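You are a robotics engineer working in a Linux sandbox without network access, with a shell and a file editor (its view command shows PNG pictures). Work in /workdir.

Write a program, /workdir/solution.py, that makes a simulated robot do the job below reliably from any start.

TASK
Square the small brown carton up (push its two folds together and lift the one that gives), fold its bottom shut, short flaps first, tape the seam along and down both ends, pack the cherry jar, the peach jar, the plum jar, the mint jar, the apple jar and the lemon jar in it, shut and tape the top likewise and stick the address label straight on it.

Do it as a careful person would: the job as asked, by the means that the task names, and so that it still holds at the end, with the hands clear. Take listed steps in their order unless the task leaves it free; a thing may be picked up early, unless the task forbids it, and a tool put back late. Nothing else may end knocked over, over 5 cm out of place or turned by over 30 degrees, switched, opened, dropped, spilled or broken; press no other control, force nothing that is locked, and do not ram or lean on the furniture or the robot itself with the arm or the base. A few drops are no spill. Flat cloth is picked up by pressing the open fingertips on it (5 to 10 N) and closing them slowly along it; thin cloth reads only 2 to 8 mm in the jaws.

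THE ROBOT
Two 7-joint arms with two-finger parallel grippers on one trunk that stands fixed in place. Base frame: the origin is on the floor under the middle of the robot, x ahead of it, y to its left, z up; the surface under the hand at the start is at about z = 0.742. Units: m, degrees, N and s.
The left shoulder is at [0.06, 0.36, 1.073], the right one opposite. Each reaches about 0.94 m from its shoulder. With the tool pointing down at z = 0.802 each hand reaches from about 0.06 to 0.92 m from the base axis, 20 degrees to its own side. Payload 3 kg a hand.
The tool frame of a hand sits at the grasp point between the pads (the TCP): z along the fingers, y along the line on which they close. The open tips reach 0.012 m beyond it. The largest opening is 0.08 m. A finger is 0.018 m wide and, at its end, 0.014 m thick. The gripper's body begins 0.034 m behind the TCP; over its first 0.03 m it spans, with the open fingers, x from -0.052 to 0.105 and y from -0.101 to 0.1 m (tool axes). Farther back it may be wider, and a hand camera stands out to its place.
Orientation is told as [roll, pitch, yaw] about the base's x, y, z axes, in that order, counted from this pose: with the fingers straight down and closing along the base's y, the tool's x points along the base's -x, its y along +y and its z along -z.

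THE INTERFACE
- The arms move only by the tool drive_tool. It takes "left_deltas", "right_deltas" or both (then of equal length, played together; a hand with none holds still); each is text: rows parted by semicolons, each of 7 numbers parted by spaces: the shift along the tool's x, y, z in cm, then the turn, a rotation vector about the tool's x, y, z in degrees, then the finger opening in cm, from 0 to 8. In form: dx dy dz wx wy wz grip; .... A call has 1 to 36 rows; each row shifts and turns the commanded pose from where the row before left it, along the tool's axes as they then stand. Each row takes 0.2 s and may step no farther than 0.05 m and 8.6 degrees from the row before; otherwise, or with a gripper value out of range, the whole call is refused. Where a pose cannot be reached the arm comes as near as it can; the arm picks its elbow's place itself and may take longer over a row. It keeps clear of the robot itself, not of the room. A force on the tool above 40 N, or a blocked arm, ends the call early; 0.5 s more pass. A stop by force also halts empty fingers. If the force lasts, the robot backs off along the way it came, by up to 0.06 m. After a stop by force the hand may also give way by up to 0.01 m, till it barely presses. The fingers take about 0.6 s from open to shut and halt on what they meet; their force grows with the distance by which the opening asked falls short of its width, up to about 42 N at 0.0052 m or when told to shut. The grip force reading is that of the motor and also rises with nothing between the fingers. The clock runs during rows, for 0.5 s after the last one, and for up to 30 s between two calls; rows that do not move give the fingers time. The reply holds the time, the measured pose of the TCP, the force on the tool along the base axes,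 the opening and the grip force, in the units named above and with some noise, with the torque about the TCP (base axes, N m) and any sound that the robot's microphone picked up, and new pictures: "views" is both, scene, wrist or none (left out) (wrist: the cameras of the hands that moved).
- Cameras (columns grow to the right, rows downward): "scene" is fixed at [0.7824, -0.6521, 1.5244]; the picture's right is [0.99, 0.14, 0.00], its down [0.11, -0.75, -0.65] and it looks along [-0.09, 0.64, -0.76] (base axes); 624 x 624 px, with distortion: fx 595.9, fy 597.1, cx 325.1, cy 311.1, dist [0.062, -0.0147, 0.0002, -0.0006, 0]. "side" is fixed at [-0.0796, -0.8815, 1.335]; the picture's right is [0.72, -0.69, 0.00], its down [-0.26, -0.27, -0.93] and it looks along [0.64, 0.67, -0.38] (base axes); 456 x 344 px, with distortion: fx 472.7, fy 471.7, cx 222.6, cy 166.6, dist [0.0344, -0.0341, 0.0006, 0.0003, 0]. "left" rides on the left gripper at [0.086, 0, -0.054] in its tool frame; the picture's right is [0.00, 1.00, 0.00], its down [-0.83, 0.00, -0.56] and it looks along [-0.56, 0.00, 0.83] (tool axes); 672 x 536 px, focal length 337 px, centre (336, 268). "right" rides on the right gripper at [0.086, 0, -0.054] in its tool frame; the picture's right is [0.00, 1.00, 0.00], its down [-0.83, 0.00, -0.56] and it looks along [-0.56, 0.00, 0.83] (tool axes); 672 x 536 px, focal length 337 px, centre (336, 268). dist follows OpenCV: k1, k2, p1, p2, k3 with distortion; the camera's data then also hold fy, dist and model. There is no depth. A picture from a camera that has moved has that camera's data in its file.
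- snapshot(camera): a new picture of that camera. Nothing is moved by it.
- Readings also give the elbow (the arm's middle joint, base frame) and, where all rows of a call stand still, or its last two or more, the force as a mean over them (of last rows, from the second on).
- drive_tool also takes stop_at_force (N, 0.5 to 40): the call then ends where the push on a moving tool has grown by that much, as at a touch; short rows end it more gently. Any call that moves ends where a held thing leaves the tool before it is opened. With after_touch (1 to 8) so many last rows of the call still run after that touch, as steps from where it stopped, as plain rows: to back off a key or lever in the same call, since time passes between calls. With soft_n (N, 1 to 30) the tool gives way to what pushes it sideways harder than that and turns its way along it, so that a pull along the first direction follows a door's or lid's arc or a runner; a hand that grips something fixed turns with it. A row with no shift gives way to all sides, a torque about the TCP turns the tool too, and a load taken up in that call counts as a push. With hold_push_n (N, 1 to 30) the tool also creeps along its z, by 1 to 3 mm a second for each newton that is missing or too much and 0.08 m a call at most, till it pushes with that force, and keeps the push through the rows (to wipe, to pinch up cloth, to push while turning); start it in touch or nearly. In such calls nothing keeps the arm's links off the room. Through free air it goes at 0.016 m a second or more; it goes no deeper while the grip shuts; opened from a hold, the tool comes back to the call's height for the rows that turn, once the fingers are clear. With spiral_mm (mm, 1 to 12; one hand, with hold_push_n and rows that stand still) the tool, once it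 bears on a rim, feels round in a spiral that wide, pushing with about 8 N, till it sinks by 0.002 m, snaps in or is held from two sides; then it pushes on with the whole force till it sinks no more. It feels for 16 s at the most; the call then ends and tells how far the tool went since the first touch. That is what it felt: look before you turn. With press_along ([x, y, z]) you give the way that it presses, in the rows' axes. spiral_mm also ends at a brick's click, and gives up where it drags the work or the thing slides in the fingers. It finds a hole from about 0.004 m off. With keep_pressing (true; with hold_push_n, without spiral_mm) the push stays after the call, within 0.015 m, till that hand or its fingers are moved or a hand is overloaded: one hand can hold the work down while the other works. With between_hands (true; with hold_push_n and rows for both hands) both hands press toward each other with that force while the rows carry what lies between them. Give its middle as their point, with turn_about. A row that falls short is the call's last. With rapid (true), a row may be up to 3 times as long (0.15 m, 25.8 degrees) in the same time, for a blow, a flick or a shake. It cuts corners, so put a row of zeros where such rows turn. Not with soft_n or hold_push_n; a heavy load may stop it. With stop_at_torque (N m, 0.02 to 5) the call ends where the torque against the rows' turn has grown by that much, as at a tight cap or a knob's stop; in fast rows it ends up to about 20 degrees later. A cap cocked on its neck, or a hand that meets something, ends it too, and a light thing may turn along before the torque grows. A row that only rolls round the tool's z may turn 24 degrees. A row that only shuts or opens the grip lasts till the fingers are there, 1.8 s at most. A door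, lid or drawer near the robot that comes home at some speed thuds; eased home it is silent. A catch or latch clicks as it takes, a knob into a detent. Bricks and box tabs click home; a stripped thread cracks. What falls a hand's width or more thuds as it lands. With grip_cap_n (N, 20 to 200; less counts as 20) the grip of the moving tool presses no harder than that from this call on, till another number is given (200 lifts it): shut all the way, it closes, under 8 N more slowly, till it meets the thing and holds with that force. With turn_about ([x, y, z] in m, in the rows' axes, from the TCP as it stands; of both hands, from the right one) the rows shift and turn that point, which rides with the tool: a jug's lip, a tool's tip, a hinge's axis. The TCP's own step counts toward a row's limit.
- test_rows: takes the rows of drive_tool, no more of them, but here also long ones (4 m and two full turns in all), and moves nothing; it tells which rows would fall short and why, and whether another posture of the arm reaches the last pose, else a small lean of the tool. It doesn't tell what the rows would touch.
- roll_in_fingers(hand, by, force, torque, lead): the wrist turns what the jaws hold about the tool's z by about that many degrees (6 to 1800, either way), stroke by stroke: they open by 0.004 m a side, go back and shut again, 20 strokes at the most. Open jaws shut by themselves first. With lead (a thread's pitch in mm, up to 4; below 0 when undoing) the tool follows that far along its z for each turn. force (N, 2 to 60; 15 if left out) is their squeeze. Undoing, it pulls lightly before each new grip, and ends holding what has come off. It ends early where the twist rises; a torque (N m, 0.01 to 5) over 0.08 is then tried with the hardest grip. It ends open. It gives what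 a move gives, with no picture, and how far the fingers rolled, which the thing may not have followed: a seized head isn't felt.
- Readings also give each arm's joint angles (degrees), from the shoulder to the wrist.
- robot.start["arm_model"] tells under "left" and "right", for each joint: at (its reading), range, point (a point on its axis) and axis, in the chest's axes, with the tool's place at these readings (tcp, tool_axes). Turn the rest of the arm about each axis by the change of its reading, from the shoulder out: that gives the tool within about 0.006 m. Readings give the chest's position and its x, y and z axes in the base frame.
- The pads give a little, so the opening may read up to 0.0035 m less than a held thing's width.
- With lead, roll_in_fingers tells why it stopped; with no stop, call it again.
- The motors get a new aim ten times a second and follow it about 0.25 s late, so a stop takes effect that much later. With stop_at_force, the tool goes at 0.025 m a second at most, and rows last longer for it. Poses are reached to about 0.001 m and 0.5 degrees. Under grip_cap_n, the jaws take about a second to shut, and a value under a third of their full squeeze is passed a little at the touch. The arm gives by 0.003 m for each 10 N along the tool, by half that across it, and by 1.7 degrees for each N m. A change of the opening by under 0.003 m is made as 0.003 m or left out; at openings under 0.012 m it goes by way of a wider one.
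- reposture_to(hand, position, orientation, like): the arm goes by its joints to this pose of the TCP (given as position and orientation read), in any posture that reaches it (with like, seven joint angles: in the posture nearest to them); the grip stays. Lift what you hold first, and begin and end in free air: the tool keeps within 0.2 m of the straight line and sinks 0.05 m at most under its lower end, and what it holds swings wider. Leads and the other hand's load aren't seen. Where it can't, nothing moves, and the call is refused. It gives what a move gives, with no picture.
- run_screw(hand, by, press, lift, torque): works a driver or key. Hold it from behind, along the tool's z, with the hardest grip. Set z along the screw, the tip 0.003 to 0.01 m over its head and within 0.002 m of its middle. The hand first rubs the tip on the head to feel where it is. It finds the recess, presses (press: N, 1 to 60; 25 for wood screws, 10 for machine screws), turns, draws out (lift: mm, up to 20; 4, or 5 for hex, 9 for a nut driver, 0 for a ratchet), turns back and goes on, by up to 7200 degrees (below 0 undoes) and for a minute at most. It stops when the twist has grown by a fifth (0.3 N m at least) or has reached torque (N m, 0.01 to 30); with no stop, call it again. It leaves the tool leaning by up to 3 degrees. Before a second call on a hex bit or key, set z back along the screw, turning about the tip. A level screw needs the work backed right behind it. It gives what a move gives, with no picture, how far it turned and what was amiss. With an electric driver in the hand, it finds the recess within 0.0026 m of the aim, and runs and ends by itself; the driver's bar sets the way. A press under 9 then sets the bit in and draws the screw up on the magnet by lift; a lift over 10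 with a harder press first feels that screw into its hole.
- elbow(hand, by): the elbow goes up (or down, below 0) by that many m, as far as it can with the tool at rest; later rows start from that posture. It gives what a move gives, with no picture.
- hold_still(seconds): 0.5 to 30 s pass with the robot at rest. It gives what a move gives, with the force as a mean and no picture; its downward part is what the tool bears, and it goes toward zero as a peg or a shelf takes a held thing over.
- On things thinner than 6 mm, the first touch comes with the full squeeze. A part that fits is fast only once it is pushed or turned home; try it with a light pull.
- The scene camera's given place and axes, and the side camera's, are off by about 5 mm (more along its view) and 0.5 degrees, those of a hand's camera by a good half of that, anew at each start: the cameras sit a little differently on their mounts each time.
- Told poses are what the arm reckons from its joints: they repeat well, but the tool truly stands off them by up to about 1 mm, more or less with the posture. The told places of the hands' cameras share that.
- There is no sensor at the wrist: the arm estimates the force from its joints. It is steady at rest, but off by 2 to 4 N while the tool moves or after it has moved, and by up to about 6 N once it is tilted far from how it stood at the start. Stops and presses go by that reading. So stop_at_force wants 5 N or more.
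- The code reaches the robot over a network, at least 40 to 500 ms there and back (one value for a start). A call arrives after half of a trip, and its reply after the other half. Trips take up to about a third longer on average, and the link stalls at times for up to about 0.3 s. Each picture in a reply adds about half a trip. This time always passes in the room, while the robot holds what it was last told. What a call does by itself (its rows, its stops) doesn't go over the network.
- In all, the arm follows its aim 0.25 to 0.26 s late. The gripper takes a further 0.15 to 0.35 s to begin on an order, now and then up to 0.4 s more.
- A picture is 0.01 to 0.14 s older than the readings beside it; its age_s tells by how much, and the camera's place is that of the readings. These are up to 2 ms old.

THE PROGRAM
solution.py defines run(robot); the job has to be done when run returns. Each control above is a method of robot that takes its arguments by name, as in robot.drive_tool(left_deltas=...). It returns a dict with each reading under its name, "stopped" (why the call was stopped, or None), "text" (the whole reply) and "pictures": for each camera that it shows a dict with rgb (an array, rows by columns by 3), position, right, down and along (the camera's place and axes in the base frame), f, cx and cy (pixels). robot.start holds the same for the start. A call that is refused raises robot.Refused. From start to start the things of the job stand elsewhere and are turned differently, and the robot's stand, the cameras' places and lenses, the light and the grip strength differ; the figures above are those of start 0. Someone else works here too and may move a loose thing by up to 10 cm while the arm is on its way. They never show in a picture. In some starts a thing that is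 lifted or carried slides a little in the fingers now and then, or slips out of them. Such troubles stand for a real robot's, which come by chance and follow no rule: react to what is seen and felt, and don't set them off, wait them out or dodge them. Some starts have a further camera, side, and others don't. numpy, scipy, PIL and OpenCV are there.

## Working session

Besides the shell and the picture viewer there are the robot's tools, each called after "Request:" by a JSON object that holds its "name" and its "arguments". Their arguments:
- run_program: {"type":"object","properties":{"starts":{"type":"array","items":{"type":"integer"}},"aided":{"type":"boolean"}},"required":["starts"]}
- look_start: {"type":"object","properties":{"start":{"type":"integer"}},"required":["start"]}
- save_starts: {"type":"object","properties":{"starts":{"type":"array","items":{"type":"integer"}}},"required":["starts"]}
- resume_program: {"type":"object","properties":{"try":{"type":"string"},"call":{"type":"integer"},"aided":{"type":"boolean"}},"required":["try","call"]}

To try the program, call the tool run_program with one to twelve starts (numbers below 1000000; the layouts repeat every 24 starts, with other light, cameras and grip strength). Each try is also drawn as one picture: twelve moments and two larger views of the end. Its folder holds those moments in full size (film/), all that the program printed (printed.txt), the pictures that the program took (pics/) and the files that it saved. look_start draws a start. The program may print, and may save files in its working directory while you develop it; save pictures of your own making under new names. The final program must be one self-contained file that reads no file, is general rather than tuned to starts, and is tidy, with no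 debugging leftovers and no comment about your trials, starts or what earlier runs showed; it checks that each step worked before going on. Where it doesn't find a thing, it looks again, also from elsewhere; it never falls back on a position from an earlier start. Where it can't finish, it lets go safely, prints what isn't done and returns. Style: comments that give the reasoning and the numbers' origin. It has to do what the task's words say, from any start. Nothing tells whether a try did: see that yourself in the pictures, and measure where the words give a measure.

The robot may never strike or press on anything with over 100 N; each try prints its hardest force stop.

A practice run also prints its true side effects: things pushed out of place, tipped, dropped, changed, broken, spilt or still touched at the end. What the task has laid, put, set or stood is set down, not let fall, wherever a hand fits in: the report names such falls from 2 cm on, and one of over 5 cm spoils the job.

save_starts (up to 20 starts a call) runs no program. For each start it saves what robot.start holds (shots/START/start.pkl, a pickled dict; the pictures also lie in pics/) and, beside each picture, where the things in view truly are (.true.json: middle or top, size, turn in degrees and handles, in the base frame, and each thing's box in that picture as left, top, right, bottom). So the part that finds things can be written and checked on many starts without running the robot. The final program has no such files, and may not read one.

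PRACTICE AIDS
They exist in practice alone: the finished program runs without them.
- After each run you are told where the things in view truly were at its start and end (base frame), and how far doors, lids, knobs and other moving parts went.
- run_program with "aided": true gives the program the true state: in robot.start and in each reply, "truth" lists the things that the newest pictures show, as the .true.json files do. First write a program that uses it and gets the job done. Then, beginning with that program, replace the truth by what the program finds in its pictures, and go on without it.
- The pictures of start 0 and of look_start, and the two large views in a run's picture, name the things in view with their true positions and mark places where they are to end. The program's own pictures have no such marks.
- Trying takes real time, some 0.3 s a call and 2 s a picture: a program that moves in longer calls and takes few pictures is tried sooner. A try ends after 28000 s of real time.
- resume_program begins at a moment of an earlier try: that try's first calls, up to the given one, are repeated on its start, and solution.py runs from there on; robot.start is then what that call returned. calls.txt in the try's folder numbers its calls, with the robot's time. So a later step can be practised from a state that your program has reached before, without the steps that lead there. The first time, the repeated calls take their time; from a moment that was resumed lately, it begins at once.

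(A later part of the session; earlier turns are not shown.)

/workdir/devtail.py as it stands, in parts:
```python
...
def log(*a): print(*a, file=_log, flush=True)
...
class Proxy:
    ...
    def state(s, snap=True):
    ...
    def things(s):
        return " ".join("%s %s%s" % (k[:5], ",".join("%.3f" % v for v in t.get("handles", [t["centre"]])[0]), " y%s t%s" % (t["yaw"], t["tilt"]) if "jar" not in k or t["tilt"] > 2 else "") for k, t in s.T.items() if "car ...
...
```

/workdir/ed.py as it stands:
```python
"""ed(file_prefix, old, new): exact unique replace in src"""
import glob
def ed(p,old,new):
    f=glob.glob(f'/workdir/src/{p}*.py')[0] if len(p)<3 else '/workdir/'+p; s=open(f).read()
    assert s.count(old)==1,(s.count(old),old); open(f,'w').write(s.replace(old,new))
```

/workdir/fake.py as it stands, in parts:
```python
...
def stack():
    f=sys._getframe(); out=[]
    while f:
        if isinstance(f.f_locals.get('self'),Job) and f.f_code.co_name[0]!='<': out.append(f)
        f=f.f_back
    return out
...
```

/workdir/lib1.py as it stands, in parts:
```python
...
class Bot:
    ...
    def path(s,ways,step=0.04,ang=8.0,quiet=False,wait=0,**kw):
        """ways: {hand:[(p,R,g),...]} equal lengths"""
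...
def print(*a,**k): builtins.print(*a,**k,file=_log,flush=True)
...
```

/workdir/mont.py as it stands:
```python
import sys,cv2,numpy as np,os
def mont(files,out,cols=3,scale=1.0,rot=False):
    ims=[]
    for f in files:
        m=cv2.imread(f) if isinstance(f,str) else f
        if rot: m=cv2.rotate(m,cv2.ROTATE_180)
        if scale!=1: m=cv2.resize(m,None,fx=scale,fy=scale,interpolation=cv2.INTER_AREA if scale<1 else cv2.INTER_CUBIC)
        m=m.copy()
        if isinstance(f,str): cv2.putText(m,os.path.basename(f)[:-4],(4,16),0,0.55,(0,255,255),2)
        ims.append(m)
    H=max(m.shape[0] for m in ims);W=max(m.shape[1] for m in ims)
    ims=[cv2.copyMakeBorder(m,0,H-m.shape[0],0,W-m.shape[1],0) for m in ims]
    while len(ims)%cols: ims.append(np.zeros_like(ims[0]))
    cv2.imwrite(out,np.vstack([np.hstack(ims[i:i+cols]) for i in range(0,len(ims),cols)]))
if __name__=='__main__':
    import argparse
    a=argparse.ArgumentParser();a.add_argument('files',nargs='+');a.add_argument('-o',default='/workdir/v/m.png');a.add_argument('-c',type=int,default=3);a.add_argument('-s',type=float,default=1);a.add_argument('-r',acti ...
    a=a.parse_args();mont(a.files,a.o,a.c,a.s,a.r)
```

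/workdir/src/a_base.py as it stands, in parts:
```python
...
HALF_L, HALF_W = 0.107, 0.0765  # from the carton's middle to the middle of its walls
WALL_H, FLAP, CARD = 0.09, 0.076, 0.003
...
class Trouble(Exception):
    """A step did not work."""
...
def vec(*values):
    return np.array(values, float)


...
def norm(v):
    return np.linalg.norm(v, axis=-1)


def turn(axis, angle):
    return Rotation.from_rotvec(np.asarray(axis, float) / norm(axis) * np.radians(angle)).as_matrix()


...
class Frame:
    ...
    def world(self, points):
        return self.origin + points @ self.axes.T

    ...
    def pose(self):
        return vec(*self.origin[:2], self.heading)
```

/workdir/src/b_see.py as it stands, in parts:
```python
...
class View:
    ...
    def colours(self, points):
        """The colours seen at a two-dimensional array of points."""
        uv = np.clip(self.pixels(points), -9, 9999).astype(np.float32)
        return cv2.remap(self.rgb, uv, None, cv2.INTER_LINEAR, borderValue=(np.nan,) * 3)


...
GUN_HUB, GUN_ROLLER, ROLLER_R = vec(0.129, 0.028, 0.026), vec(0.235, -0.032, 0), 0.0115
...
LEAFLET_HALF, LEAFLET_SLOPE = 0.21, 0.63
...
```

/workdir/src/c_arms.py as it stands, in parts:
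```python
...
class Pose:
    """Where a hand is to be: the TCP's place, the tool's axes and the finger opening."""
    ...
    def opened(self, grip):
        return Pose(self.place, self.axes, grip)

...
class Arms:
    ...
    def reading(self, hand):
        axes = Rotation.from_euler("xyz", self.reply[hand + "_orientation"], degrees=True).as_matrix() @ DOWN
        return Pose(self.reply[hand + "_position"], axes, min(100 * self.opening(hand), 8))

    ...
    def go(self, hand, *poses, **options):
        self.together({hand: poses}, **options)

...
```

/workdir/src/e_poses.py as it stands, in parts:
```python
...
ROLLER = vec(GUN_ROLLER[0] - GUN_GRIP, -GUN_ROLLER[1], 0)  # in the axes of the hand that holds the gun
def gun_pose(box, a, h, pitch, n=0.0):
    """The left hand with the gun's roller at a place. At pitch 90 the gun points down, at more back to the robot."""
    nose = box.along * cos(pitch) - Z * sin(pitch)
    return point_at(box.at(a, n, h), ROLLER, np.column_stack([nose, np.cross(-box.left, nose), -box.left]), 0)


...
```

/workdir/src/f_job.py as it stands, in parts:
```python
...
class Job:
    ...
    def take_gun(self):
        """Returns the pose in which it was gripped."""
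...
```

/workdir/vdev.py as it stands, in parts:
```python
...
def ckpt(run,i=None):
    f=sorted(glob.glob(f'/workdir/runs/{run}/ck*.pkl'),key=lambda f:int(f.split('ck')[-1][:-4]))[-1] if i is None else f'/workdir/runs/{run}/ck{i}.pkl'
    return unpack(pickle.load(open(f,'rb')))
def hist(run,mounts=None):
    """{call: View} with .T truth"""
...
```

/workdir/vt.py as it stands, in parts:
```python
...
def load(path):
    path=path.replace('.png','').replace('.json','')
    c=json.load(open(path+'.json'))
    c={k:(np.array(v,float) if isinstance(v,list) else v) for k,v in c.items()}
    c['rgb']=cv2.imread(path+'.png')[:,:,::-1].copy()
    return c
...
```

```bash
cd /workdir && sed -n '/STEP 9/,$p' runs/058_start18/log.txt | grep -v "^    cherr" | sed -E "s/ q[-0-9,]+//g; s/0\.([0-9]{3})/.\1/g; s/^([0-9]+) [a-z_]+:/\1 :/" | cut -c1-200; echo; sed -n '/STEP 4/,/STEP 5/p' runs/058_start18/log.txt | grep -v "^    cherr" | sed -E "s/ q[-0-9,]+//g; s/0\.([0-9]{3})/.\1/g; s/^([0-9]+) [a-z_]+:/\1 :/" | cut -c1-200
```

```text
== STEP 9 fold the top shut (call 341, t 628)
342 :1141 RP |r .476,-.020,.998 lag -0.6,0.5,0.0 F 1,1,0 g79.7 
343 :1142 RP |l .744,.088,.998 lag -0.0,0.0,-0.0 F 1,-0,-0 g79.7 
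344 :1143  |l .744,.088,.898 lag 0.2,-0.5,0.6 F 1,0,0 g0.0 |r .476,-.022,.898 lag 0.2,-0.9,-0.3 F -1,2,0 g0.0 
345 :1144  |l .666,.049,.838 lag 1.2,-1.0,2.8 F 3,1,4 g0.0 |r .559,.015,.837 lag 0.4,0.9,1.7 F -1,2,3 g0.0 
346 :1145  |l .700,.060,.991 lag 0.2,-0.4,0.0 F 1,1,-0 g0.0 |r .523,.001,.989 lag 0.3,-0.4,-0.6 F -0,2,-1 g0.0 
347 :898  |l .566,.152,.985 lag -0.2,-1.6,0.4 F 1,0,-0 g79.9 |r .658,-.091,.984 lag 1.2,-0.7,-0.5 F 0,1,0 g79.4 
  LOC find_box:887 top_outline .6113 .0314 20.3 [-82.4 -85.6   2.2] share 0.77
      TRUTH box .6110 .0300 .7890 psi 20.3 age 4 ctn [.636, -.043, .789] y-160.0 t90 lewa 92 frbo 90 leto 57 bawa 88 rito 58 bato -82 frto -82
351 :1152  |l .522,.211,.985 lag -1.1,-1.2,0.0 F 2,0,-0 g79.9 |r .637,-.035,.949 lag 1.0,-0.6,-0.5 F -1,1,-1 g79.4 
352 :1153  |r .637,-.035,.849 lag 1.2,-0.9,6.8 F -0,0,3 g79.4 STOP stopped in row 10 (right hand): the force on the tool passed its limit at 40 N (the readings are from after the stop); the commanded 
== TROUBLE stopped in row 10 (right hand): the force on the tool passed its limit at 40 N (the readings are from after th ['<lambda>:1427', 'fold_shut:1153', 'go:525', 'together:549', 'note:522']
    TRUTH box .6110 .0300 .7890 psi 20.3 age 2 ctn [.636, -.043, .789] y-160.0 t90 ribo 90 lebo 90 lewa 92 frbo 90 riwa 92 leto 87 bawa 88 rito 88 bato -82 frto -82

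== STEP 4 fold the bottom shut (call 132, t 236)
133 :1141 RP |r .482,-.021,1.072 lag 0.3,-0.4,0.4 F 0,1,0 g79.7 
134 :1142 RP |l .750,.087,1.072 lag 0.1,0.4,0.3 F 1,-0,1 g79.9 
135 :1143  |l .750,.087,.970 lag -0.3,0.3,-1.3 F 1,1,-0 g43.9 |r .481,-.020,.971 lag -0.5,0.5,-0.7 F 2,0,-1 g43.9 
136 :1144  |l .672,.050,.906 lag 0.6,0.0,2.3 F 3,-0,6 g0.0 |r .564,.013,.906 lag 0.3,1.6,1.9 F -1,2,4 g0.0 
137 :1145  |l .706,.059,1.065 lag -0.2,-0.0,-0.7 F 1,0,0 g0.0 |r .527,.001,1.063 lag -0.8,-0.4,-0.3 F 0,-0,-1 g0.0 
138 :898  |l .572,.152,1.058 lag -0.3,-0.4,-0.4 F 0,-1,0 g79.7 |r .662,-.092,1.058 lag 0.1,-0.2,-1.0 F 1,0,0 g79.9 
  LOC find_box:887 top_outline .6168 .0344 19.8 [-81.2 -85.6  -1.7] share 0.80
      TRUTH box .6165 .0335 .8630 psi 20.0 age 0 ctn [.645, -.038, .863] y20.0 t90 ribo 61 babo -82 lebo 62 lewa 92 frbo -83 riwa 92 bawa 88
142 :1152  |l .530,.216,1.059 lag 0.4,0.0,0.3 F 2,1,1 g79.7 |r .640,-.031,1.023 lag -0.6,0.6,-0.3 F 0,0,-1 g79.9 
143 :1153  |r .641,-.031,.922 lag 0.9,1.0,5.8 F -3,-1,10 g79.7 
144 :1158  |l .530,.200,.915 lag -0.7,-0.0,0.6 F 1,1,2 g79.7 
145 :1159  |l .581,.061,.925 lag -0.4,1.4,6.3 F -3,3,17 g79.7 
146 :1156  |r .647,-.050,.973 lag -0.2,0.4,-0.1 F 0,2,-1 g79.9 
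147 :1158  |r .713,-.129,.908 lag -0.1,-0.2,-0.6 F 1,2,0 g79.9 
148 :1159  |r .659,.020,.926 lag 0.3,-0.1,4.0 F -1,-3,6 g79.9 
149 :1164  |r .645,.043,.926 lag 0.6,0.5,8.9 F -3,-3,15 g79.9 
150 :1167  |l .539,.172,1.005 lag -1.1,-0.4,-0.1 F 0,0,2 g79.7 
151 :898  |l .572,.156,1.059 lag -0.4,-0.3,0.3 F 1,1,1 g79.7 
  LOC find_box:887 top_outline .6207 .0308 21.5 [85.7 90.  -0. ] share 0.90
      TRUTH box .6200 .0325 .8630 psi 21.1 age 0 ctn [0.65, -.039, .863] y21.0 t90 ribo 90 babo 90 lebo 90 lewa 92 frbo 90 riwa 92 bawa 88
    TRUTH box .6200 .0325 .8630 psi 21.1 age 0 ctn [0.65, -.039, .863] y21.0 t90 ribo 90 babo 90 lebo 90 lewa 92 frbo 90 riwa 92 bawa 88
== STEP 5 tape the bottom (call 154, t 283)
```

```bash
cd /workdir && python3 - <<'E'
import sys; sys.path.insert(0,'/workdir')
import pickle
ck=pickle.load(open('runs/058_start18/ck9.pkl','rb'))
for k,t in ck['T'].items():
    if 'carton' in k: print(k,{a:b for a,b in t.items() if a not in('name','box')})
E
```

```text
carton {'centre': [0.636, -0.043, 0.789], 'size': [0.21, 0.091, 0.004], 'yaw': -160.0, 'tilt': 90, 'foot_top_z': [0.744, 0.835], 'n': 341}
carton inside {'top': [0.609, 0.029, 0.75], 'size': [0.198, 0.138], 'yaw': -160.0, 'n': 341}
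carton right bottom flap {'centre': [0.547, 0.005, 0.747], 'handles': [[0.583, -0.008, 0.747]], 'moves': 'turns', 'axis': [0.32, -0.95, 0.0], 'pivot': [0.511, -0.007, 0.748], 'now': 89.7, 'shut_open': [90.0, 0.0], 'n': 334}
carton back bottom flap {'centre': [0.6, 0.067, 0.744], 'handles': [[0.578, 0.027, 0.744]], 'moves': 'turns', 'axis': [-0.94, -0.35, 0.0], 'pivot': [0.586, 0.103, 0.744], 'now': 90.1, 'shut_open': [90.0, 0.0], 'n': 333}
carton left bottom flap {'centre': [0.675, 0.055, 0.747], 'handles': [[0.639, 0.068, 0.747]], 'moves': 'turns', 'axis': [-0.32, 0.95, 0.0], 'pivot': [0.711, 0.068, 0.748], 'now': 89.8, 'shut_open': [90.0, 0.0], 'n': 308}
carton left wall {'centre': [0.711, 0.068, 0.789], 'moves': 'turns', 'axis': [0.0, 0.0, -1.0], 'pivot': [0.685, 0.138, 0.789], 'now': 91.5, 'shut_open': [90.0, 0.0], 'n': 336}
carton front bottom flap {'centre': [0.623, -0.007, 0.744], 'handles': [[0.644, 0.033, 0.744]], 'moves': 'turns', 'axis': [0.94, 0.35, 0.0], 'pivot': [0.636, -0.043, 0.744], 'now': 90.1, 'shut_open': [90.0, 0.0], 'n': 341}
carton right wall {'centre': [0.511, -0.007, 0.789], 'moves': 'turns', 'axis': [0.0, 0.0, -1.0], 'pivot': [0.537, -0.078, 0.789], 'now': 91.5, 'shut_open': [90.0, 0.0], 'n': 341}
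carton left top flap {'centre': [0.712, 0.068, 0.869], 'handles': [[0.713, 0.068, 0.899]], 'moves': 'turns', 'axis': [0.32, -0.95, 0.0], 'pivot': [0.711, 0.068, 0.831], 'now': -1.2, 'shut_open': [90.0, 0.0], 'n': 341}
carton back wall {'centre': [0.586, 0.103, 0.789], 'moves': 'turns', 'axis': [0.0, 0.0, -1.0], 'pivot': [0.489, 0.064, 0.789], 'now': 88.5, 'shut_open': [90.0, 0.0], 'n': 341}
carton right top flap {'centre': [0.511, -0.007, 0.869], 'handles': [[0.512, -0.007, 0.899]], 'moves': 'turns', 'axis': [-0.32, 0.95, 0.0], 'pivot': [0.511, -0.007, 0.831], 'now': 0.6, 'shut_open': [90.0, 0.0], 'n': 341}
carton back top flap {'centre': [0.573, 0.138, 0.84], 'handles': [[0.563, 0.166, 0.844]], 'moves': 'turns', 'axis': [0.94, 0.35, 0.0], 'pivot': [0.586, 0.103, 0.835], 'now': -82.5, 'shut_open': [90.0, 0.0], 'n': 341}
carton front top flap {'centre': [0.649, -0.078, 0.84], 'handles': [[0.66, -0.106, 0.844]], 'moves': 'turns', 'axis': [-0.94, -0.35, 0.0], 'pivot': [0.636, -0.043, 0.835], 'now': -82.4, 'shut_open': [90.0, 0.0], 'n': 341}
carton leaflet {'centre': [0.974, 0.12, 0.875], 'size': [0.42, 0.193, 0.265], 'yaw': -90.0, 'tilt': 0, 'foot_top_z': [0.742, 1.007], 'n': 75}
```

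```bash
cd /workdir && python3 - <<'E'
import pickle,glob,re
for s in [12,13,14,15,16,18,20,22,23]:
    row=[]
    for i in range(3,12):
        try: ck=pickle.load(open(f'runs/058_start{s}/ck{i}.pkl','rb'))
        except: break
        T=ck['T']; w=[(t['n'],t['now'] if 'back' not in k else 180-t['now']) for k,t in T.items() if 'wall' in k and 'now' in t]
        row.append('%d:%.1f'%(i,max(w)[1]))
    L=open(f'runs/058_start{s}/log.txt').read()
    print(s,*row,'| seen',re.findall(r'top_outline.*\[\s*-\d+\.\d*\s+-\d+\.\d*\s+(-?\d+\.\d*)\s*\]',L))
E
grep -E "stand_bottom_up|shear" runs/058_start18/log.txt | sed -E "s/ q[-0-9,]+//g; s/0\.([0-9]{3})/.\1/g; s/^([0-9]+) [a-z_]+:/\1 :/" | cut -c1-200 | tail -14
```

```text
12 3:90.5 4:89.2 5:87.6 6:87.6 7:87.6 8:87.6 9:87.6 10:88.2 11:88.2 | seen ['0.3', '-0.3', '-1.4', '-2.2', '-2.3']
13 3:90.0 4:89.5 | seen ['1.4', '1.6']
14 3:90.1 4:88.0 5:88.8 | seen ['0.3', '-0.6']
15 3:90.4 4:88.4 5:88.6 | seen ['1.2', '-1.']
16 3:90.1 4:89.1 5:88.2 6:88.2 7:88.2 8:88.2 9:88.2 10:88.2 | seen ['1.9', '1.3', '-3.3', '-3.4', '-3.8']
18 3:89.9 4:88.1 5:91.5 6:91.6 7:91.5 8:91.5 9:91.5 | seen ['2.4', '-1.7', '1.3', '2.1', '2.2']
20 3:90.3 4:88.5 | seen ['2.3', '1.4']
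22 3:90.5 4:87.5 | seen ['4.3', '3.']
23 3:90.3 4:87.9 5:88.7 | seen ['3.', '2.3']
107 :1087  |l .591,.073,.986 lag -0.4,0.4,-0.5 F 1,1,-0 g3.4 
108 :1088  |l .592,.073,.969 lag 1.2,0.4,5.2 F 1,1,10 g3.4 
109 :1098  |l .588,.083,.968 lag 0.6,0.4,0.4 F 1,1,2 g3.4 
110 :1100 RP |r .571,-.084,1.047 lag 0.2,-0.1,-0.1 F -1,-2,-1 g79.7 
111 :1101  |r .560,-.056,.967 lag -0.7,0.1,-0.0 F 0,1,-0 g65.8 
113 :1104  |l .483,.069,.966 lag 3.9,-0.4,1.6 F 13,-5,1 g3.4 |r .662,-.035,.963 lag -5.3,4.0,-1.7 F -11,5,-0 g3.4 
114 :1107  |l .479,.060,.966 lag 5.5,1.6,1.7 F 15,-2,1 g3.6 |r .667,-.025,.962 lag -6.5,2.8,-2.6 F -16,3,-1 g3.8 
115 :1107  |l .477,.057,.966 lag 5.4,2.1,1.9 F 17,-0,0 g3.8 |r .669,-.021,.962 lag -6.0,2.7,-2.8 F -16,1,-1 g4.3 
116 :1110  |l .477,.057,.966 lag 5.3,2.0,1.9 F 17,-0,0 g4.1 |r .669,-.021,.962 lag -5.9,2.8,-2.7 F -16,1,-1 g4.3 
117 :1111  |l .520,.100,.965 lag -0.5,-1.5,0.6 F 3,-4,0 g3.4 |r .625,-.069,.964 lag -1.1,1.9,-0.2 F -2,5,-2 g3.4 
118 :1112  |l .521,.097,.966 lag -0.6,-0.8,-0.2 F 2,-3,1 g3.4 |r .625,-.066,.965 lag -0.4,1.6,-0.7 F -2,3,-1 g3.4 
119 :1114  |r .626,-.067,.967 lag 0.4,0.5,1.0 F -1,1,-1 g40.3 
120 :1114  |l .521,.098,.966 lag -0.3,0.2,0.0 F 2,0,0 g40.3 
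121 :1115  |l .508,.135,1.036 lag 0.2,-0.2,0.5 F 2,0,0 g40.3 |r .639,-.105,1.036 lag 0.0,-0.3,0.3 F 0,0,-2 g40.3 
```

```bash
cd /workdir && for s in 12 14 16 18 23; do echo "# $s"; sed -n '/STEP 5/,/STEP 6/p' runs/058_start$s/log.txt | grep -E "ROL|TRUTH|LOC" | sed -E "s/ q[-0-9,]+//g; s/0\.([0-9]{3})/.\1/g; s/^([0-9]+) [a-z_]+:/\1 :/; s/lag [-0-9.,]+ //" | cut -c1-110 | sed -n '1p;6,16p'; done
```

```text
# 12
  LOC take_gun:1181 gun_outline .7100 .4835 16.4 [.011] share 0.76
# 14
  LOC take_gun:1181 gun_outline .6983 .4888 -3.4 [.011] share 0.96
# 16
  LOC take_gun:1181 gun_outline .6746 .5094 -0.4 [.011] share 0.83
# 18
  LOC take_gun:1181 gun_outline .6707 .4642 9.8 [.011] share 0.81
# 23
  LOC take_gun:1181 gun_outline .6690 .3637 9.4 [.011] share 0.86
```

```bash
cd /workdir && for s in 12 14 16 18 23; do echo "# $s"; sed -n '/STEP 5/,/STEP 6/p' runs/058_start$s/log.txt | grep -E "^[0-9]+ (feel|tape|roll)" | sed -E "s/ q[-0-9,]+//g; s/0\.([0-9]{3})/.\1/g; s/^([0-9]+) [a-z_]+:/\1 :/; s/\|l [-0-9.,]+ //" | cut -c1-110 | sed -n '3,14p'; done
```

```text
# 12
154 :1202  lag -2.4,1.1,2.9 F -2,-4,-6 g22.1 
155 :1205  lag -2.0,1.3,2.6 F -2,-3,-6 g22.1 
156 :1205  lag -2.3,0.7,2.5 F -2,-3,-6 g22.1 
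157 :1205  lag -2.0,1.7,2.4 F -2,-4,-6 g22.1 
158 :1205  lag -1.8,1.1,2.6 F -2,-3,-5 g22.1 
159 :1205  lag -1.6,1.0,2.2 F -3,-3,-5 g22.1 
160 :1205  lag -2.2,0.5,2.1 F -5,-2,-5 g22.1 
161 :1227  lag -2.7,0.4,2.9 F -6,-3,-5 g22.1 
162 :1228  lag -2.9,0.9,2.4 F -4,-3,-9 g22.1 heard: rip 
163 :1231  lag -1.9,1.7,2.2 F -3,-3,-5 g22.1 
164 :1202  lag -2.1,1.5,2.3 F -3,-2,-5 g22.1 
165 :1205  lag -2.5,1.3,2.8 F -1,-3,-4 g22.1 
# 14
156 :1202  lag 1.5,-0.4,-0.6 F 2,-3,-4 g22.0 
157 :1205  lag 1.5,-0.4,-0.5 F 2,-3,-3 g22.0 
158 :1205  lag 1.4,-0.9,-1.1 F 2,-3,-3 g22.0 
159 :1205  lag 0.7,-0.7,-0.7 F 2,-3,-3 g22.0 
160 :1205  lag 1.6,-0.7,-0.4 F 2,-3,-3 g22.0 
161 :1205  lag 1.1,-0.7,-0.7 F 0,-4,-3 g22.0 
162 :1205  lag 0.0,-1.1,-0.5 F -1,-4,-3 g22.0 
163 :1227  lag 0.7,-1.8,-0.8 F -0,-5,-4 g22.0 
164 :1228  lag 1.1,-0.9,-0.4 F 0,-4,-2 g22.0 
# 16
153 :1202  lag 1.3,-1.3,1.5 F 4,-2,-5 g21.9 
154 :1205  lag 1.6,-1.3,1.2 F 3,-1,-3 g21.9 
155 :1205  lag 1.2,-1.2,1.1 F 2,-2,-3 g21.9 
156 :1205  lag 1.5,-1.0,1.1 F 2,-2,-3 g21.9 
157 :1205  lag 0.8,-1.2,1.0 F 1,-3,-4 g21.9 
158 :1205  lag 0.8,-1.7,0.8 F 1,-4,-3 g21.9 
159 :1227  lag 0.6,-1.5,1.1 F 0,-3,-3 g21.9 
160 :1228  lag 1.2,-1.5,1.2 F -0,-2,-5 g21.9 heard: rip 
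161 :1231  lag 1.2,-0.4,1.1 F 4,-1,-3 g21.9 
162 :1202  lag 1.8,-0.7,1.2 F 4,-2,-3 g21.9 
163 :1205  lag 1.6,-0.6,1.6 F 4,-1,-3 g21.9 
164 :1205  lag 1.1,-0.7,2.1 F 5,-1,3 g21.9 heard: rip 
# 18
166 :1202  lag 1.1,0.2,-0.3 F -2,1,-1 g22.1 
167 :1205  lag 1.7,-0.4,-0.3 F -1,1,-2 g22.1 
168 :1205  lag 1.6,-0.5,-0.3 F -1,1,-2 g22.1 
169 :1205  lag 2.0,0.6,-0.2 F -1,0,-2 g22.1 
170 :1205  lag 1.3,0.0,0.0 F -0,2,-2 g22.1 
171 :1205  lag 1.3,-0.5,0.0 F -2,0,-2 g22.1 
172 :1205  lag 1.1,0.1,0.3 F -2,-0,-2 g22.1 
173 :1227  lag 0.3,-0.5,-0.2 F -5,-1,-2 g22.1 
174 :1228  lag 0.2,-0.9,-0.3 F -5,-1,-2 g22.1 heard: rip 
175 :1231  lag 2.1,0.6,-0.2 F -0,1,-2 g22.1 heard: rip 
176 :1202  lag 1.7,0.2,-0.2 F -1,0,-1 g22.1 
177 :1205  lag 1.3,0.4,0.2 F -1,1,-2 g22.1 
# 23
153 :1202  lag 0.6,-0.1,-0.2 F -3,-2,-4 g22.0 
154 :1205  lag 0.7,0.2,0.6 F -2,-2,-4 g22.0 
155 :1205  lag 1.1,-0.1,0.2 F -2,-2,-4 g22.0 
156 :1205  lag 0.8,0.1,0.7 F -3,-2,-4 g22.0 
157 :1205  lag 0.7,-0.7,0.1 F -4,-2,-5 g22.0 
158 :1205  lag -0.2,-0.6,0.5 F -5,-3,-5 g22.0 
159 :1227  lag -0.1,-0.6,-0.2 F -5,-3,-5 g22.0 
160 :1228  lag -0.0,-0.6,0.5 F -4,-3,-6 g22.0 
```

```bash
cd /workdir && python3 - <<'E'
import glob,re,numpy as np
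A=[];B=[]
for f in glob.glob('runs/058_start*/log.txt'):
    last={}
    for l in open(f):
        if not re.match(r'\d+ ',l): continue
        for h,lag in re.findall(r'\|([lr]) \S+ lag (\S+)',l):
            v=np.array(list(map(float,lag.split(','))))
            if h in last and ' RP ' not in l and abs(v).max()<3: A.append(last[h]);B.append(v)
            last.pop(h,None)
            if ' RP ' in l: last[h]=v
A=np.array(A);B=np.array(B);print(len(A),A.std(0),B.std(0),[(np.polyfit(A[:,i],B[:,i],1)) for i in range(3)])
E
grep -m3 -A3 reposture runs/058_start18/calls.txt | cut -c1-400; ls runs/058_start18
```

```text
129 [0.3128769  0.4204953  0.33667337] [0.4827547  0.54494856 0.49487367] [array([-0.87927097, -0.01038477]), array([-0.80911501,  0.01362221]), array([-0.93198108,  0.05604059])]
26 35.5 s reposture_to
27 36.7 s drive_tool
28 39.8 s drive_tool
29 41.3 s drive_tool
--
67 102.3 s reposture_to
68 103.9 s drive_tool
69 107.2 s drive_tool
70 108.7 s drive_tool
--
101 162.7 s reposture_to
102 164.4 s reposture_to
103 167.1 s drive_tool
104 168.8 s drive_tool
calls.txt
ck0.pkl
ck1.pkl
ck2.pkl
ck3.pkl
ck4.pkl
ck5.pkl
ck6.pkl
ck7.pkl
ck8.pkl
ck9.pkl
film
film.png
hist.pkl
log.txt
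pics
printed.txt
solution.py
```

```bash
cd /workdir && ls runs/058_start12/film runs/058_start12/pics | tail -22; tail -3 runs/058_start12/log.txt | cut -c1-400; python3 - <<'E'
import cv2,glob
f=sorted(glob.glob('/workdir/runs/058_start12/pics/*scene*.png'))[-1]
im=cv2.imread(f); cv2.imwrite('/workdir/v/m.png',cv2.resize(im[170:370,130:370],None,fx=4,fy=4,interpolation=cv2.INTER_CUBIC))
E
```

```text
395_left.json
395_left.png
396_scene.json
396_scene.png
397_scene.json
397_scene.png
399_left.json
399_left.png
401_left.json
401_left.png
446_left.json
446_left.png
447_right.json
447_right.png
448_scene.json
448_scene.png
449_scene.json
449_scene.png
453_right.json
453_right.png
477_scene.json
477_scene.png
== TROUBLE stopped in row 12 (right hand): the force on the tool passed its limit at 40 N (the readings are from after th ['stick_label:1405', 'go:525', 'together:549', 'note:522']
    TRUTH box 0.6310 0.0840 0.7890 psi 30.4 age 0 ctn [0.672, 0.019, 0.789] y-150.0 t90 rito 90 riwa 88 bato 90 bawa 92 babo 90 lebo 90 lewa 88 frbo 90 leto 90 frto 90
    cherr 0.644,0.061,0.773 peach 0.618,0.109,0.773 plum  0.649,0.152,0.777 mint  0.681,0.076,0.777 apple 0.610,0.030,0.777 lemon 0.577,0.065,0.777 addre 0.653,0.055,0.837 y-60.0 t0 red t 0.711,0.483,0.771 y16.0 t0
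```

View /workdir/v/m.png

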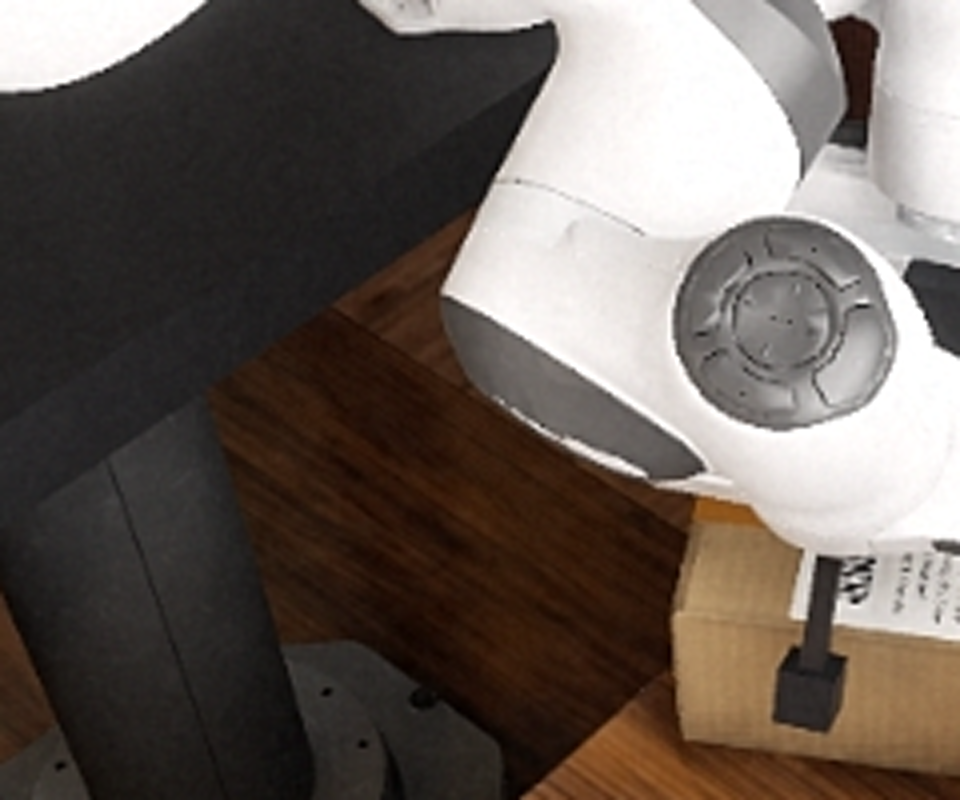

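```bash
cd /workdir && python3 - <<'E'
import pickle,glob,numpy as np
for d in sorted(glob.glob('runs/058_start*'))+['runs/056_start2']:
    H=pickle.load(open(d+'/hist.pkl','rb')); last={}; ev=[]
    for n,cam,rep,T in H:
        for k,t in T.items():
            if ('jar' in k or 'gun' in k or k=='carton' or 'label' in k) and 'centre' in t:
                c=np.array(t['centre'])
                if k in last and t['n']>last[k][1] and np.linalg.norm(c-last[k][0])>0.012 and n<135 and abs(c[2]-last[k][0][2])<0.003: ev.append('%s %d-%d %.0fmm'%(k[:5],last[k][1],t['n'],1000*np.linalg.norm(c-last[k][0])))
                last[k]=(c,t['n'])
    L=open(d+'/log.txt').read().split('\n')
    takes=[l.split()[0] for l in L if 'set_aside' in l and 'g63' in l or 'set_aside' in l and 'g64' in l][::2]
    print(d[-2:],ev,'released at',takes)
E
```

```text
12 ['mint  15-30 189mm', 'peach 30-43 150mm', 'plum  43-58 229mm', 'apple 58-70 328mm'] released at ['23', '38', '51', '66']
13 ['cherr 15-28 46mm', 'peach 28-41 185mm', 'plum  41-53 311mm'] released at ['23', '36', '49']
14 ['cherr 15-30 141mm', 'mint  30-45 176mm', 'peach 45-60 241mm', 'lemon 60-72 153mm'] released at ['23', '38', '53', '68']
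15 ['cherr 25-40 56mm', 'mint  40-55 74mm', 'peach 55-70 133mm', 'lemon 55-70 59mm', 'lemon 74-89 20mm', 'plum  89-101 248mm'] released at ['33', '48', '63', '82', '97']
16 ['apple 15-30 67mm', 'cherr 30-43 179mm', 'peach 43-58 90mm', 'mint  58-70 32mm'] released at ['23', '38', '51', '66']
17 ['cherr 15-30 54mm', 'apple 30-45 132mm'] released at ['23', '38']
18 ['lemon 15-30 131mm', 'cherr 30-43 154mm', 'peach 43-56 262mm', 'plum  56-71 235mm', 'mint  71-83 124mm'] released at ['23', '38', '51', '64', '79']
19 ['mint  15-30 106mm', 'cherr 30-45 89mm', 'apple 45-60 203mm', 'peach 60-73 200mm'] released at ['23', '38', '53', '68', '81']
20 ['cherr 15-30 47mm', 'apple 30-45 53mm', 'peach 45-57 138mm'] released at ['23', '38', '53']
21 ['mint  15-30 177mm', 'cherr 30-43 172mm', 'peach 43-58 259mm', 'lemon 58-73 226mm', 'plum  73-85 233mm'] released at ['23', '38', '51', '66', '81']
22 ['cherr 15-28 63mm', 'peach 28-43 257mm', 'apple 43-58 139mm', 'plum  58-70 255mm'] released at ['23', '36', '51', '66']
23 ['cherr 15-28 175mm', 'peach 28-43 255mm', 'apple 43-58 137mm', 'plum  58-70 238mm'] released at ['23', '36', '51', '66']
t2 [] released at []
```

```bash
cd /workdir
python3 - <<'E'
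from ed import ed
ed('c','''        self.aim[hand] = self.reading(hand).opened(self.aim[hand].grip)

    def view''','''        self.aim[hand] = pose.opened(self.aim[hand].grip)

    def view''')
E
cat > exp.py <<'E'
box=job.box
home=job.take_gun()
tail, touch = -0.053, HALF_L + CARD / 2 + ROLLER_R
def roll(*path, **options):
    arms.sounds=""
    arms.go("left", *[gun_pose(box, *point) for point in path], **options)
    return arms.sounds
over = vec(0.62, box.origin[1] + 0.25, 1.1)
arms.go("left", Pose(over, turn(Y, 35) @ home.axes, 0), gun_pose(box, -0.128, 0.06, 90, 0.08))
for want in (0.0036,0.0044,0.0052,0.006,0.0068):
    roll((-touch - 0.016, 0.03, 90), (-touch - 0.016, tail, 90),wait=2)
    roll((-touch - 0.010, tail, 90),step=0.002,wait=2)
    free=arms.lag("left",ROLLER)@box.along; a=-touch-0.010
    log("WANT",want,"free",free)
    for i in range(7):
        got=free-arms.lag("left",ROLLER)@box.along
        if got>want-0.0003: break
        a+=want-got
        roll((a,tail,90),step=0.002,wait=2)
    log("GOT",got,"a",a+touch, P.state())
    s=roll((a, -0.011, 90), step=0.008, wait=1)
    s+=roll((a-0.008,-0.005,90),(a-0.008,0.04,90),step=0.008,wait=1)
    if "rip" in s: break
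log(P.state()); log(P.things())
raise Trouble("end")
E
EXP=exp.py ./mk 5 058_start14:5 058_start23:5 058_start16:5 058_start18:5
```

```text
('058_start14', 5) resume call 144
('058_start23', 5) resume call 141
('058_start16', 5) resume call 141
('058_start18', 5) resume call 154
```

Request:
{"name": "resume_program", "arguments": {"try": "058_start14", "call": 144, "aided": true}}

```text
start 14: the program ran to its end; ended at 340 s after 50 calls; force stops 0; side effects: gift carton is still touched; gift carton back bottom is still touched; gift carton front bottom is still touched; gift gun is still touched; picture: runs/060_start14/film.png
truly, at the start (base frame, m): small brown carton middle [0.635, 0.198, 0.744], turned -80.0 degrees; cherry jar middle [0.614, 0.364, 0.77], turned 38.0 degrees; small brown carton inside top [0.596, 0.191, 0.82], turned -80.0 degrees; peach jar middle [0.7, 0.362, 0.77], turned -178.0 degrees; plum jar middle [0.796, 0.377, 0.77], turned -17.0 degrees; mint jar middle [0.678, -0.116, 0.77], turned -1.0 degrees; apple jar middle [0.596, -0.197, 0.77], turned -48.0 degrees; lemon jar middle [0.893, -0.171, 0.77], turned 74.0 degrees; address label middle [0.744, -0.228, 0.817], turned -95.0 degrees; small brown carton left bottom flap middle [0.551, 0.214, 0.75], turned to 0.0 degrees (shut 90.0, open 0.0); small brown carton front bottom flap middle [0.553, 0.183, 0.744], turned to 0.0 degrees (shut 90.0, open 0.0); label feeder middle [0.77, -0.231, 0.779], turned -95.0 degrees; small brown carton left wall middle [0.63, 0.227, 0.75], turned to 2.0 degrees (shut 90.0, open 0.0); small brown carton right bottom flap middle [0.587, 0.007, 0.746], turned to -0.0 degrees (shut 90.0, open 0.0); small brown carton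 back bottom flap middle [0.578, 0.036, 0.753], turned to 0.0 degrees (shut 90.0, open 0.0); small brown carton right wall middle [0.666, 0.02, 0.746], turned to 2.0 degrees (shut 90.0, open 0.0)
truly, at the end (base frame, m): small brown carton middle [0.645, -0.019, 0.863], turned 21.0 degrees; cherry jar middle [0.59, 0.503, 0.77], turned 52.0 degrees; small brown carton inside top [0.617, 0.052, 0.903], turned 21.0 degrees; peach jar middle [0.59, 0.576, 0.77], turned -133.0 degrees; plum jar middle [0.796, 0.377, 0.77], turned -17.0 degrees; mint jar middle [0.589, -0.268, 0.77], turned 70.0 degrees; apple jar middle [0.596, -0.197, 0.77], turned -48.0 degrees; lemon jar middle [0.759, -0.098, 0.77], turned 52.0 degrees; address label middle [0.744, -0.228, 0.817], turned -95.0 degrees; small brown carton back bottom flap middle [0.605, 0.089, 0.909], turned to 90.3 degrees (shut 90.0, open 0.0); small brown carton front bottom flap middle [0.631, 0.016, 0.909], turned to 90.3 degrees (shut 90.0, open 0.0); small brown carton right bottom flap middle [0.682, 0.078, 0.905], turned to 90.0 degrees (shut 90.0, open 0.0); red tape gun middle [0.461, -0.012, 1.088], turned -65.0 degrees; small brown carton left bottom flap middle [0.554, 0.027, 0.905], turned to 90.0 degrees (shut 90.0, open 0.0); small brown carton back wall middle [0.591, 0.125, 0.863], turned to 91.2 degrees (shut 90.0, open 0.0); small brown carton right wall middle [0.718, 0.092, 0.863], turned to 88.8 degrees (shut 90.0, open 0.0)
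truly, parts that move: small brown carton left bottom flap turns from 90 (shut) to 0 (open) degrees: 0 at the start, 0 to 90 on the way, 90 at the end; small brown carton front bottom flap turns from 90 (shut) to 0 (open) degrees: 0 at the start, 0 to 90.3 on the way, 90.3 at the end; small brown carton left wall turns from 90 (shut) to 0 (open) degrees: 2 at the start, 2 to 88.8 on the way, 88.8 at the end; small brown carton right bottom flap turns from 90 (shut) to 0 (open) degrees: -0 at the start, -0 to 90 on the way, 90 at the end; small brown carton back bottom flap turns from 90 (shut) to 0 (open) degrees: 0 at the start, 0 to 90.3 on the way, 90.3 at the end; small brown carton right wall turns from 90 (shut) to 0 (open) degrees: 2 at the start, 2 to 88.8 on the way, 88.8 at the end; small brown carton back wall turns from 90 (shut) to 0 (open) degrees: 91.2 at the start, 91.2 to 91.2 on the way, 91.2 at the end
```

```bash
cd /workdir && cat > D <<'E'
#!/bin/bash
# D RUNDIR: gun log, terse
grep -v "^    cherr" /workdir/runs/$1/log.txt | sed -E "s/ q[-0-9,]+//g; s/0\.([0-9]{3})/.\1/g; s/^([0-9]+) [a-z_]*:?/\1 /; s/\|l [-0-9.,]+ lag [-0-9.,]+ //; s/TRUTH box//; s/age.*//" | cut -c1-${W:-120}
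E
chmod +x D; ./D 060_start14 | tail -n +10
```

```text
154   F 3,-4,-4 g22.0 ROL 0.8,0.1,0.0 T-0.04 
155   F 3,-2,-3 g22.0 ROL 0.5,-0.5,-0.3 T-0.01 
156   F 2,-4,-3 g22.0 ROL 0.4,-0.5,-0.2 T-0.03 
WANT .0036 free .00036120038422212444
157   F 2,-4,-4 g22.0 ROL 0.4,-0.5,-0.3 T-0.13 
158   F 1,-4,-3 g22.0 ROL -0.6,-1.0,-0.2 T0.08 
159   F -0,-4,-4 g22.0 ROL -3.3,-0.6,-0.4 T0.34 
GOT .0036789082675741896 a -.00011422742883761272  .6175 .0530 .8630 psi 21.4 
161   F -0,-4,-3 g22.0 ROL -2.7,-0.4,-0.6 T0.43 
162   F 2,-2,-3 g22.0 ROL 1.0,0.1,0.2 T-0.08 
163   F 2,-2,-2 g22.0 ROL 0.1,-0.5,-0.2 T-0.11 
164   F 2,-3,-3 g22.0 ROL -0.3,-0.5,-0.2 T-0.07 
WANT .0044 free -.00028041835134235663
165   F 1,-2,-3 g22.0 ROL -0.4,-0.5,0.2 T-0.17 
166   F 1,-3,-4 g22.0 ROL -2.2,-0.8,-1.1 T0.14 
167   F 0,-3,-3 g22.0 ROL -4.1,-1.3,-1.1 T0.47 
168   F 0,-4,-4 g22.0 ROL -4.7,-1.3,-0.8 T0.60 
GOT .004376924285182832 a .0017271388521116898  .6175 .0530 .8630 psi 21.4 
170   F 0,-3,-4 g22.0 ROL -4.7,-0.8,-0.2 T0.48 
171   F 4,-3,-2 g22.0 ROL -0.6,-0.4,-0.2 T-0.08 
172   F 2,-3,-2 g22.0 ROL 0.1,-0.5,-0.1 T-0.08 
173   F 2,-3,-4 g22.0 ROL 0.1,-0.6,-0.6 T0.06 
WANT .0052 free 8.313394022238144e-05
174   F 2,-3,-4 g22.0 ROL -0.6,-0.4,-0.6 T-0.10 
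175   F -0,-4,-4 g22.0 ROL -3.0,-0.8,-0.6 T0.24 
176   F -2,-4,-3 g22.0 ROL -4.4,-0.8,-0.9 T0.53 
177   F -2,-4,-3 g22.0 ROL -5.0,-0.9,-0.9 T0.52 
GOT .005106046436430843 a .00252707841807312  .6175 .0530 .8630 psi 21.4 
179   F -0,-4,-3 g22.0 ROL -4.6,-0.9,-0.7 T0.56 
180   F 1,-4,-2 g22.0 ROL -0.5,-0.2,-0.3 T-0.10 
181   F 2,-3,-3 g22.0 ROL -0.6,-0.1,-0.4 T-0.12 
182   F 1,-3,-3 g22.0 ROL -1.0,0.2,-0.5 T-0.13 
WANT .006 free -.0010237766696471662
183   F 1,-2,-4 g22.0 ROL -0.5,-0.3,0.0 T-0.07 
184   F -1,-4,-3 g22.0 ROL -5.4,-1.2,-1.7 T0.57 
185   F -2,-4,-3 g22.0 ROL -5.9,-1.1,-1.4 T0.52 
186   F -2,-4,-3 g22.0 ROL -6.6,-1.2,-1.1 T0.67 
187   F -2,-4,-3 g22.0 ROL -6.7,-1.2,-1.1 T0.67 
188   F -2,-4,-3 g22.0 ROL -6.5,-1.3,-1.7 T0.76 
189   F -2,-4,-3 g22.0 ROL -7.0,-1.3,-1.6 T0.75 
GOT .005455878412182166 a .0065915282590176955  .6180 .0530 .8630 psi 21.3 
191   F -3,-5,-3 g22.0 ROL -6.6,-1.2,-1.9 T0.78 heard: rip 
192   F 2,-3,-4 g22.0 ROL -0.6,-0.7,-0.5 T-0.13 
 .6180 .0530 .8630 psi 21.3 
cherr .590,.503,.770 peach .590,.576,.770 plum  .796,.377,.770 mint  .589,-.268,.770 apple .596,-.197,.770 lemon .759,-.
== TROUBLE end ['<module>:25']
     .6180 .0530 .8630 psi 21.3 
```

```bash
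cd /workdir && grep -n "def tape" runs/058_start12/solution.py; sed -n '1222,1250p' runs/058_start12/solution.py | cut -c1-110 | cat -n | sed -n '5,26p' | awk '{$1=$1+1221; print}' | grep -E "roll\(|feel" | cut -c1-90; for r in 058_start12 058_start16; do echo $r; grep -E "heard|== STEP (5|10)" runs/$r/log.txt | sed -E "s/\|.*heard//" | tr '\n' ';'; echo; done; grep -E "^(3[7-9][0-9]|40[0-3]) " runs/058_start12/log.txt | sed -E "s/ q[-0-9,]+//g; s/0\.([0-9]{3})/.\1/g" | cut -c1-120 | sed -n '1,28p'
```

```text
1211:    def tape(self):
1227 roll((near + 0.005, tail, 90), step=0.002, wait=2)
1228 if "rip" not in roll((near + 0.005, -0.011, 90), step=0.008, wait=1):
1231 roll((near + 0.003, 0.001, 92), (near + 0.005, 0.009, 94), (near + 0.011, 0.015, 96),
1233 top = self.feel(lambda h: gun_pose(box, near + 0.021, h, 100), 0.018, -1) - 0.003
1234 roll((near + 0.044, top, 100), step=0.008, wait=1)
1240 if "rip" not in roll((0, top, 104), (0.046, top, 115), (far - 0.029, top, 138), step=
1242 roll((far - 0.016, top - 0.001, 138), (far - 0.004, top, 138), (far + 0.004, 0.004, 1
1243 far = self.feel(lambda a: gun_pose(box, a, -0.014, 138), far + 0.005, -1) - 0.004
1244 roll((far, -0.014, 138), (far, tail, 138), step=0.007, wait=2)
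1246 if "snap" in roll((far + back, tail, pitch), swing=2, wait=2):
058_start12
== STEP 5 tape the bottom (call 142, t 320);162 tape:1228  : rip ;167 feel:1205  : rip ;168 tape:1234  : rip ;170 tape:1240  : rip, rip, rip, rip ;174 feel:1205  : rip ;175 tape:1244  : rip ;177 tape:1246  : snap ;== STEP 10 tape the top (call 354, t 778);374 tape:1227  : rip ;375 tape:1228  : snap, rip ;379 feel:1205  : rip ;380 tape:1234  : rip ;382 tape:1240  : rip, rip, rip, rip ;383 tape:1242  : rip ;387 tape:1244  : rip, snap, rip ;389 tape:1246  : snap ;
058_start16
== STEP 5 tape the bottom (call 141, t 251);160 tape:1228  : rip ;164 feel:1205  : rip ;166 tape:1234  : rip ;168 tape:1240  : rip, rip, rip, rip ;169 tape:1242  : rip ;175 tape:1246  : snap ;== STEP 10 tape the top (call 348, t 625);365 feel:1205  : rip ;
370 feel:1205  |l .480,.010,.967 lag -0.1,1.4,0.4 F -1,-4,-8 g22.1 
371 feel:1205  |l .481,.011,.967 lag -0.7,1.2,0.6 F -1,-4,-8 g22.1 
372 feel:1205  |l .483,.012,.967 lag -0.5,1.1,0.4 F -3,-5,-7 g22.1 
373 feel:1205  |l .484,.012,.967 lag -1.3,0.9,0.5 F -4,-6,-8 g22.1 
374 tape:1227  |l .486,.013,.967 lag -1.3,0.6,0.0 F -6,-6,-7 g22.1 heard: rip 
375 tape:1228  |l .485,.012,1.009 lag -1.6,0.2,0.8 F -4,-3,-8 g22.1 heard: snap, rip 
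376 tape:1231  |l .530,.033,1.040 lag -0.4,1.5,0.7 F -2,-3,-8 g22.1 
377 feel:1202  |l .530,.033,1.040 lag -0.7,1.1,-0.0 F -3,-3,-7 g22.1 
378 feel:1205  |l .531,.033,1.039 lag -0.1,0.9,0.6 F -2,-3,-6 g22.1 
379 feel:1205  |l .531,.033,1.039 lag -0.3,0.9,2.6 F -3,-3,1 g22.1 heard: rip 
380 tape:1234  |l .551,.042,1.039 lag -0.6,0.3,2.9 F -2,-4,-0 g22.1 heard: rip 
381 tape:1237  |r .651,.011,.852 lag 1.1,-0.7,5.7 F -2,-2,15 g80.1 
382 tape:1240  |l .809,.160,.996 lag -0.4,1.1,0.6 F -0,-3,-2 g21.8 heard: rip, rip, rip, rip 
383 tape:1242  |l .839,.173,.986 lag -0.1,0.6,-0.6 F -2,-3,-5 g22.1 heard: rip 
384 feel:1202  |l .840,.173,.968 lag -0.1,-0.1,-0.3 F -2,-2,-6 g22.1 
385 feel:1205  |l .838,.173,.968 lag -0.0,1.1,-0.5 F 1,-1,-5 g22.1 
386 feel:1205  |l .837,.173,.968 lag 0.7,1.1,0.1 F 2,-0,-5 g22.1 
387 tape:1244  |l .836,.172,.929 lag 0.7,1.4,-0.1 F 3,-2,-5 g22.1 heard: rip, snap, rip 
388 tape:1246  |l .826,.168,.937 lag 0.5,1.1,0.3 F 3,-3,-9 g22.1 
389 tape:1246  |l .817,.164,.944 lag 0.7,1.4,0.2 F 2,-2,-7 g22.1 heard: snap 
390 tape:1250  |l .788,.150,1.055 lag -0.5,-0.1,-0.6 F -0,-2,-8 g22.1 
391 tape:1251  |l .597,.173,1.100 lag 0.0,0.8,0.1 F -1,-2,-8 g22.1 
392 tape:1254  |l .758,.496,.873 lag 1.0,0.8,1.9 F -1,-4,-4 g22.1 
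393 tape:1255  |l .758,.496,.792 lag 0.8,1.3,1.5 F -2,-4,-3 g22.1 
394 tape:1256  |l .758,.496,.771 lag 0.3,1.4,0.3 F -1,-4,-4 g22.1 
395 tape:1257  |l .758,.496,.772 lag 0.6,1.4,1.2 F -1,-4,-0 g49.9 
396 tape:1258  |l .757,.496,.971 lag -0.1,0.7,-0.0 F -1,-2,1 g49.9 
397 tape:1259  |r .651,.011,.951 lag 0.6,-0.7,0.2 F 2,-1,1 g80.1 
```

```bash
cd /workdir && python3 - <<'E'
import cv2,numpy as np,pickle,glob
from vdev import *
H=hist('058_start18'); ck=ckpt('058_start18',1); F=ck['room']['leaflet']
u=np.arange(0.215,-0.215,-0.0004); s=np.arange(0.32,-0.005,-0.0004); k=np.hypot(1,LEAFLET_SLOPE)
P=F.world(np.stack(np.broadcast_arrays(s[:,None]*LEAFLET_SLOPE/k,u[None,:],s[:,None]/k),-1))
vs=[v for n,v in H.items() if n<12]
ims=np.array([v.colours(P) for v in vs]); print([ (n,np.isfinite(i).mean().round(2)) for n,i in zip(H,ims)])
im=np.where(u[None,:,None]>0,np.nanmean(ims[[2]],0),np.nanmean(ims[[3]],0))
cv2.imwrite('v/m.png',np.nan_to_num(im)[...,::-1])
E
```

```text
[(2, np.float64(0.49)), (3, np.float64(0.41)), (5, np.float64(0.13)), (6, np.float64(0.08)), (8, np.float64(0.15)), (9, np.float64(0.11))][ WARN:0@1.673] global loadsave.cpp:1063 imwrite_ Unsupported depth image for selected encoder is fallbacked to CV_8U.
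```

```bash
cd /workdir && ls start0/pics; python3 - <<'E'
import cv2,numpy as np
im=cv2.imread('/workdir/start0/pics/000_side.png'); print(im.shape)
import glob
fs=sorted(glob.glob('/workdir/runs/058_start18/pics/*t.png'))[:8]; print(fs)
from mont import mont
mont([cv2.imread(f) for f in fs[4:6]],'/workdir/v/m.png',cols=2,scale=1.3,rot=True)
E
```

```text
000_left.json
000_left.png
000_right.json
000_right.png
000_scene.json
000_scene.png
000_side.json
000_side.png
(344, 456, 3)
['/workdir/runs/058_start18/pics/000_left.png', '/workdir/runs/058_start18/pics/000_right.png', '/workdir/runs/058_start18/pics/002_left.png', '/workdir/runs/058_start18/pics/003_right.png', '/workdir/runs/058_start18/pics/005_left.png', '/workdir/runs/058_start18/pics/006_right.png', '/workdir/runs/058_start18/pics/009_left.png', '/workdir/runs/058_start18/pics/010_right.png']
```

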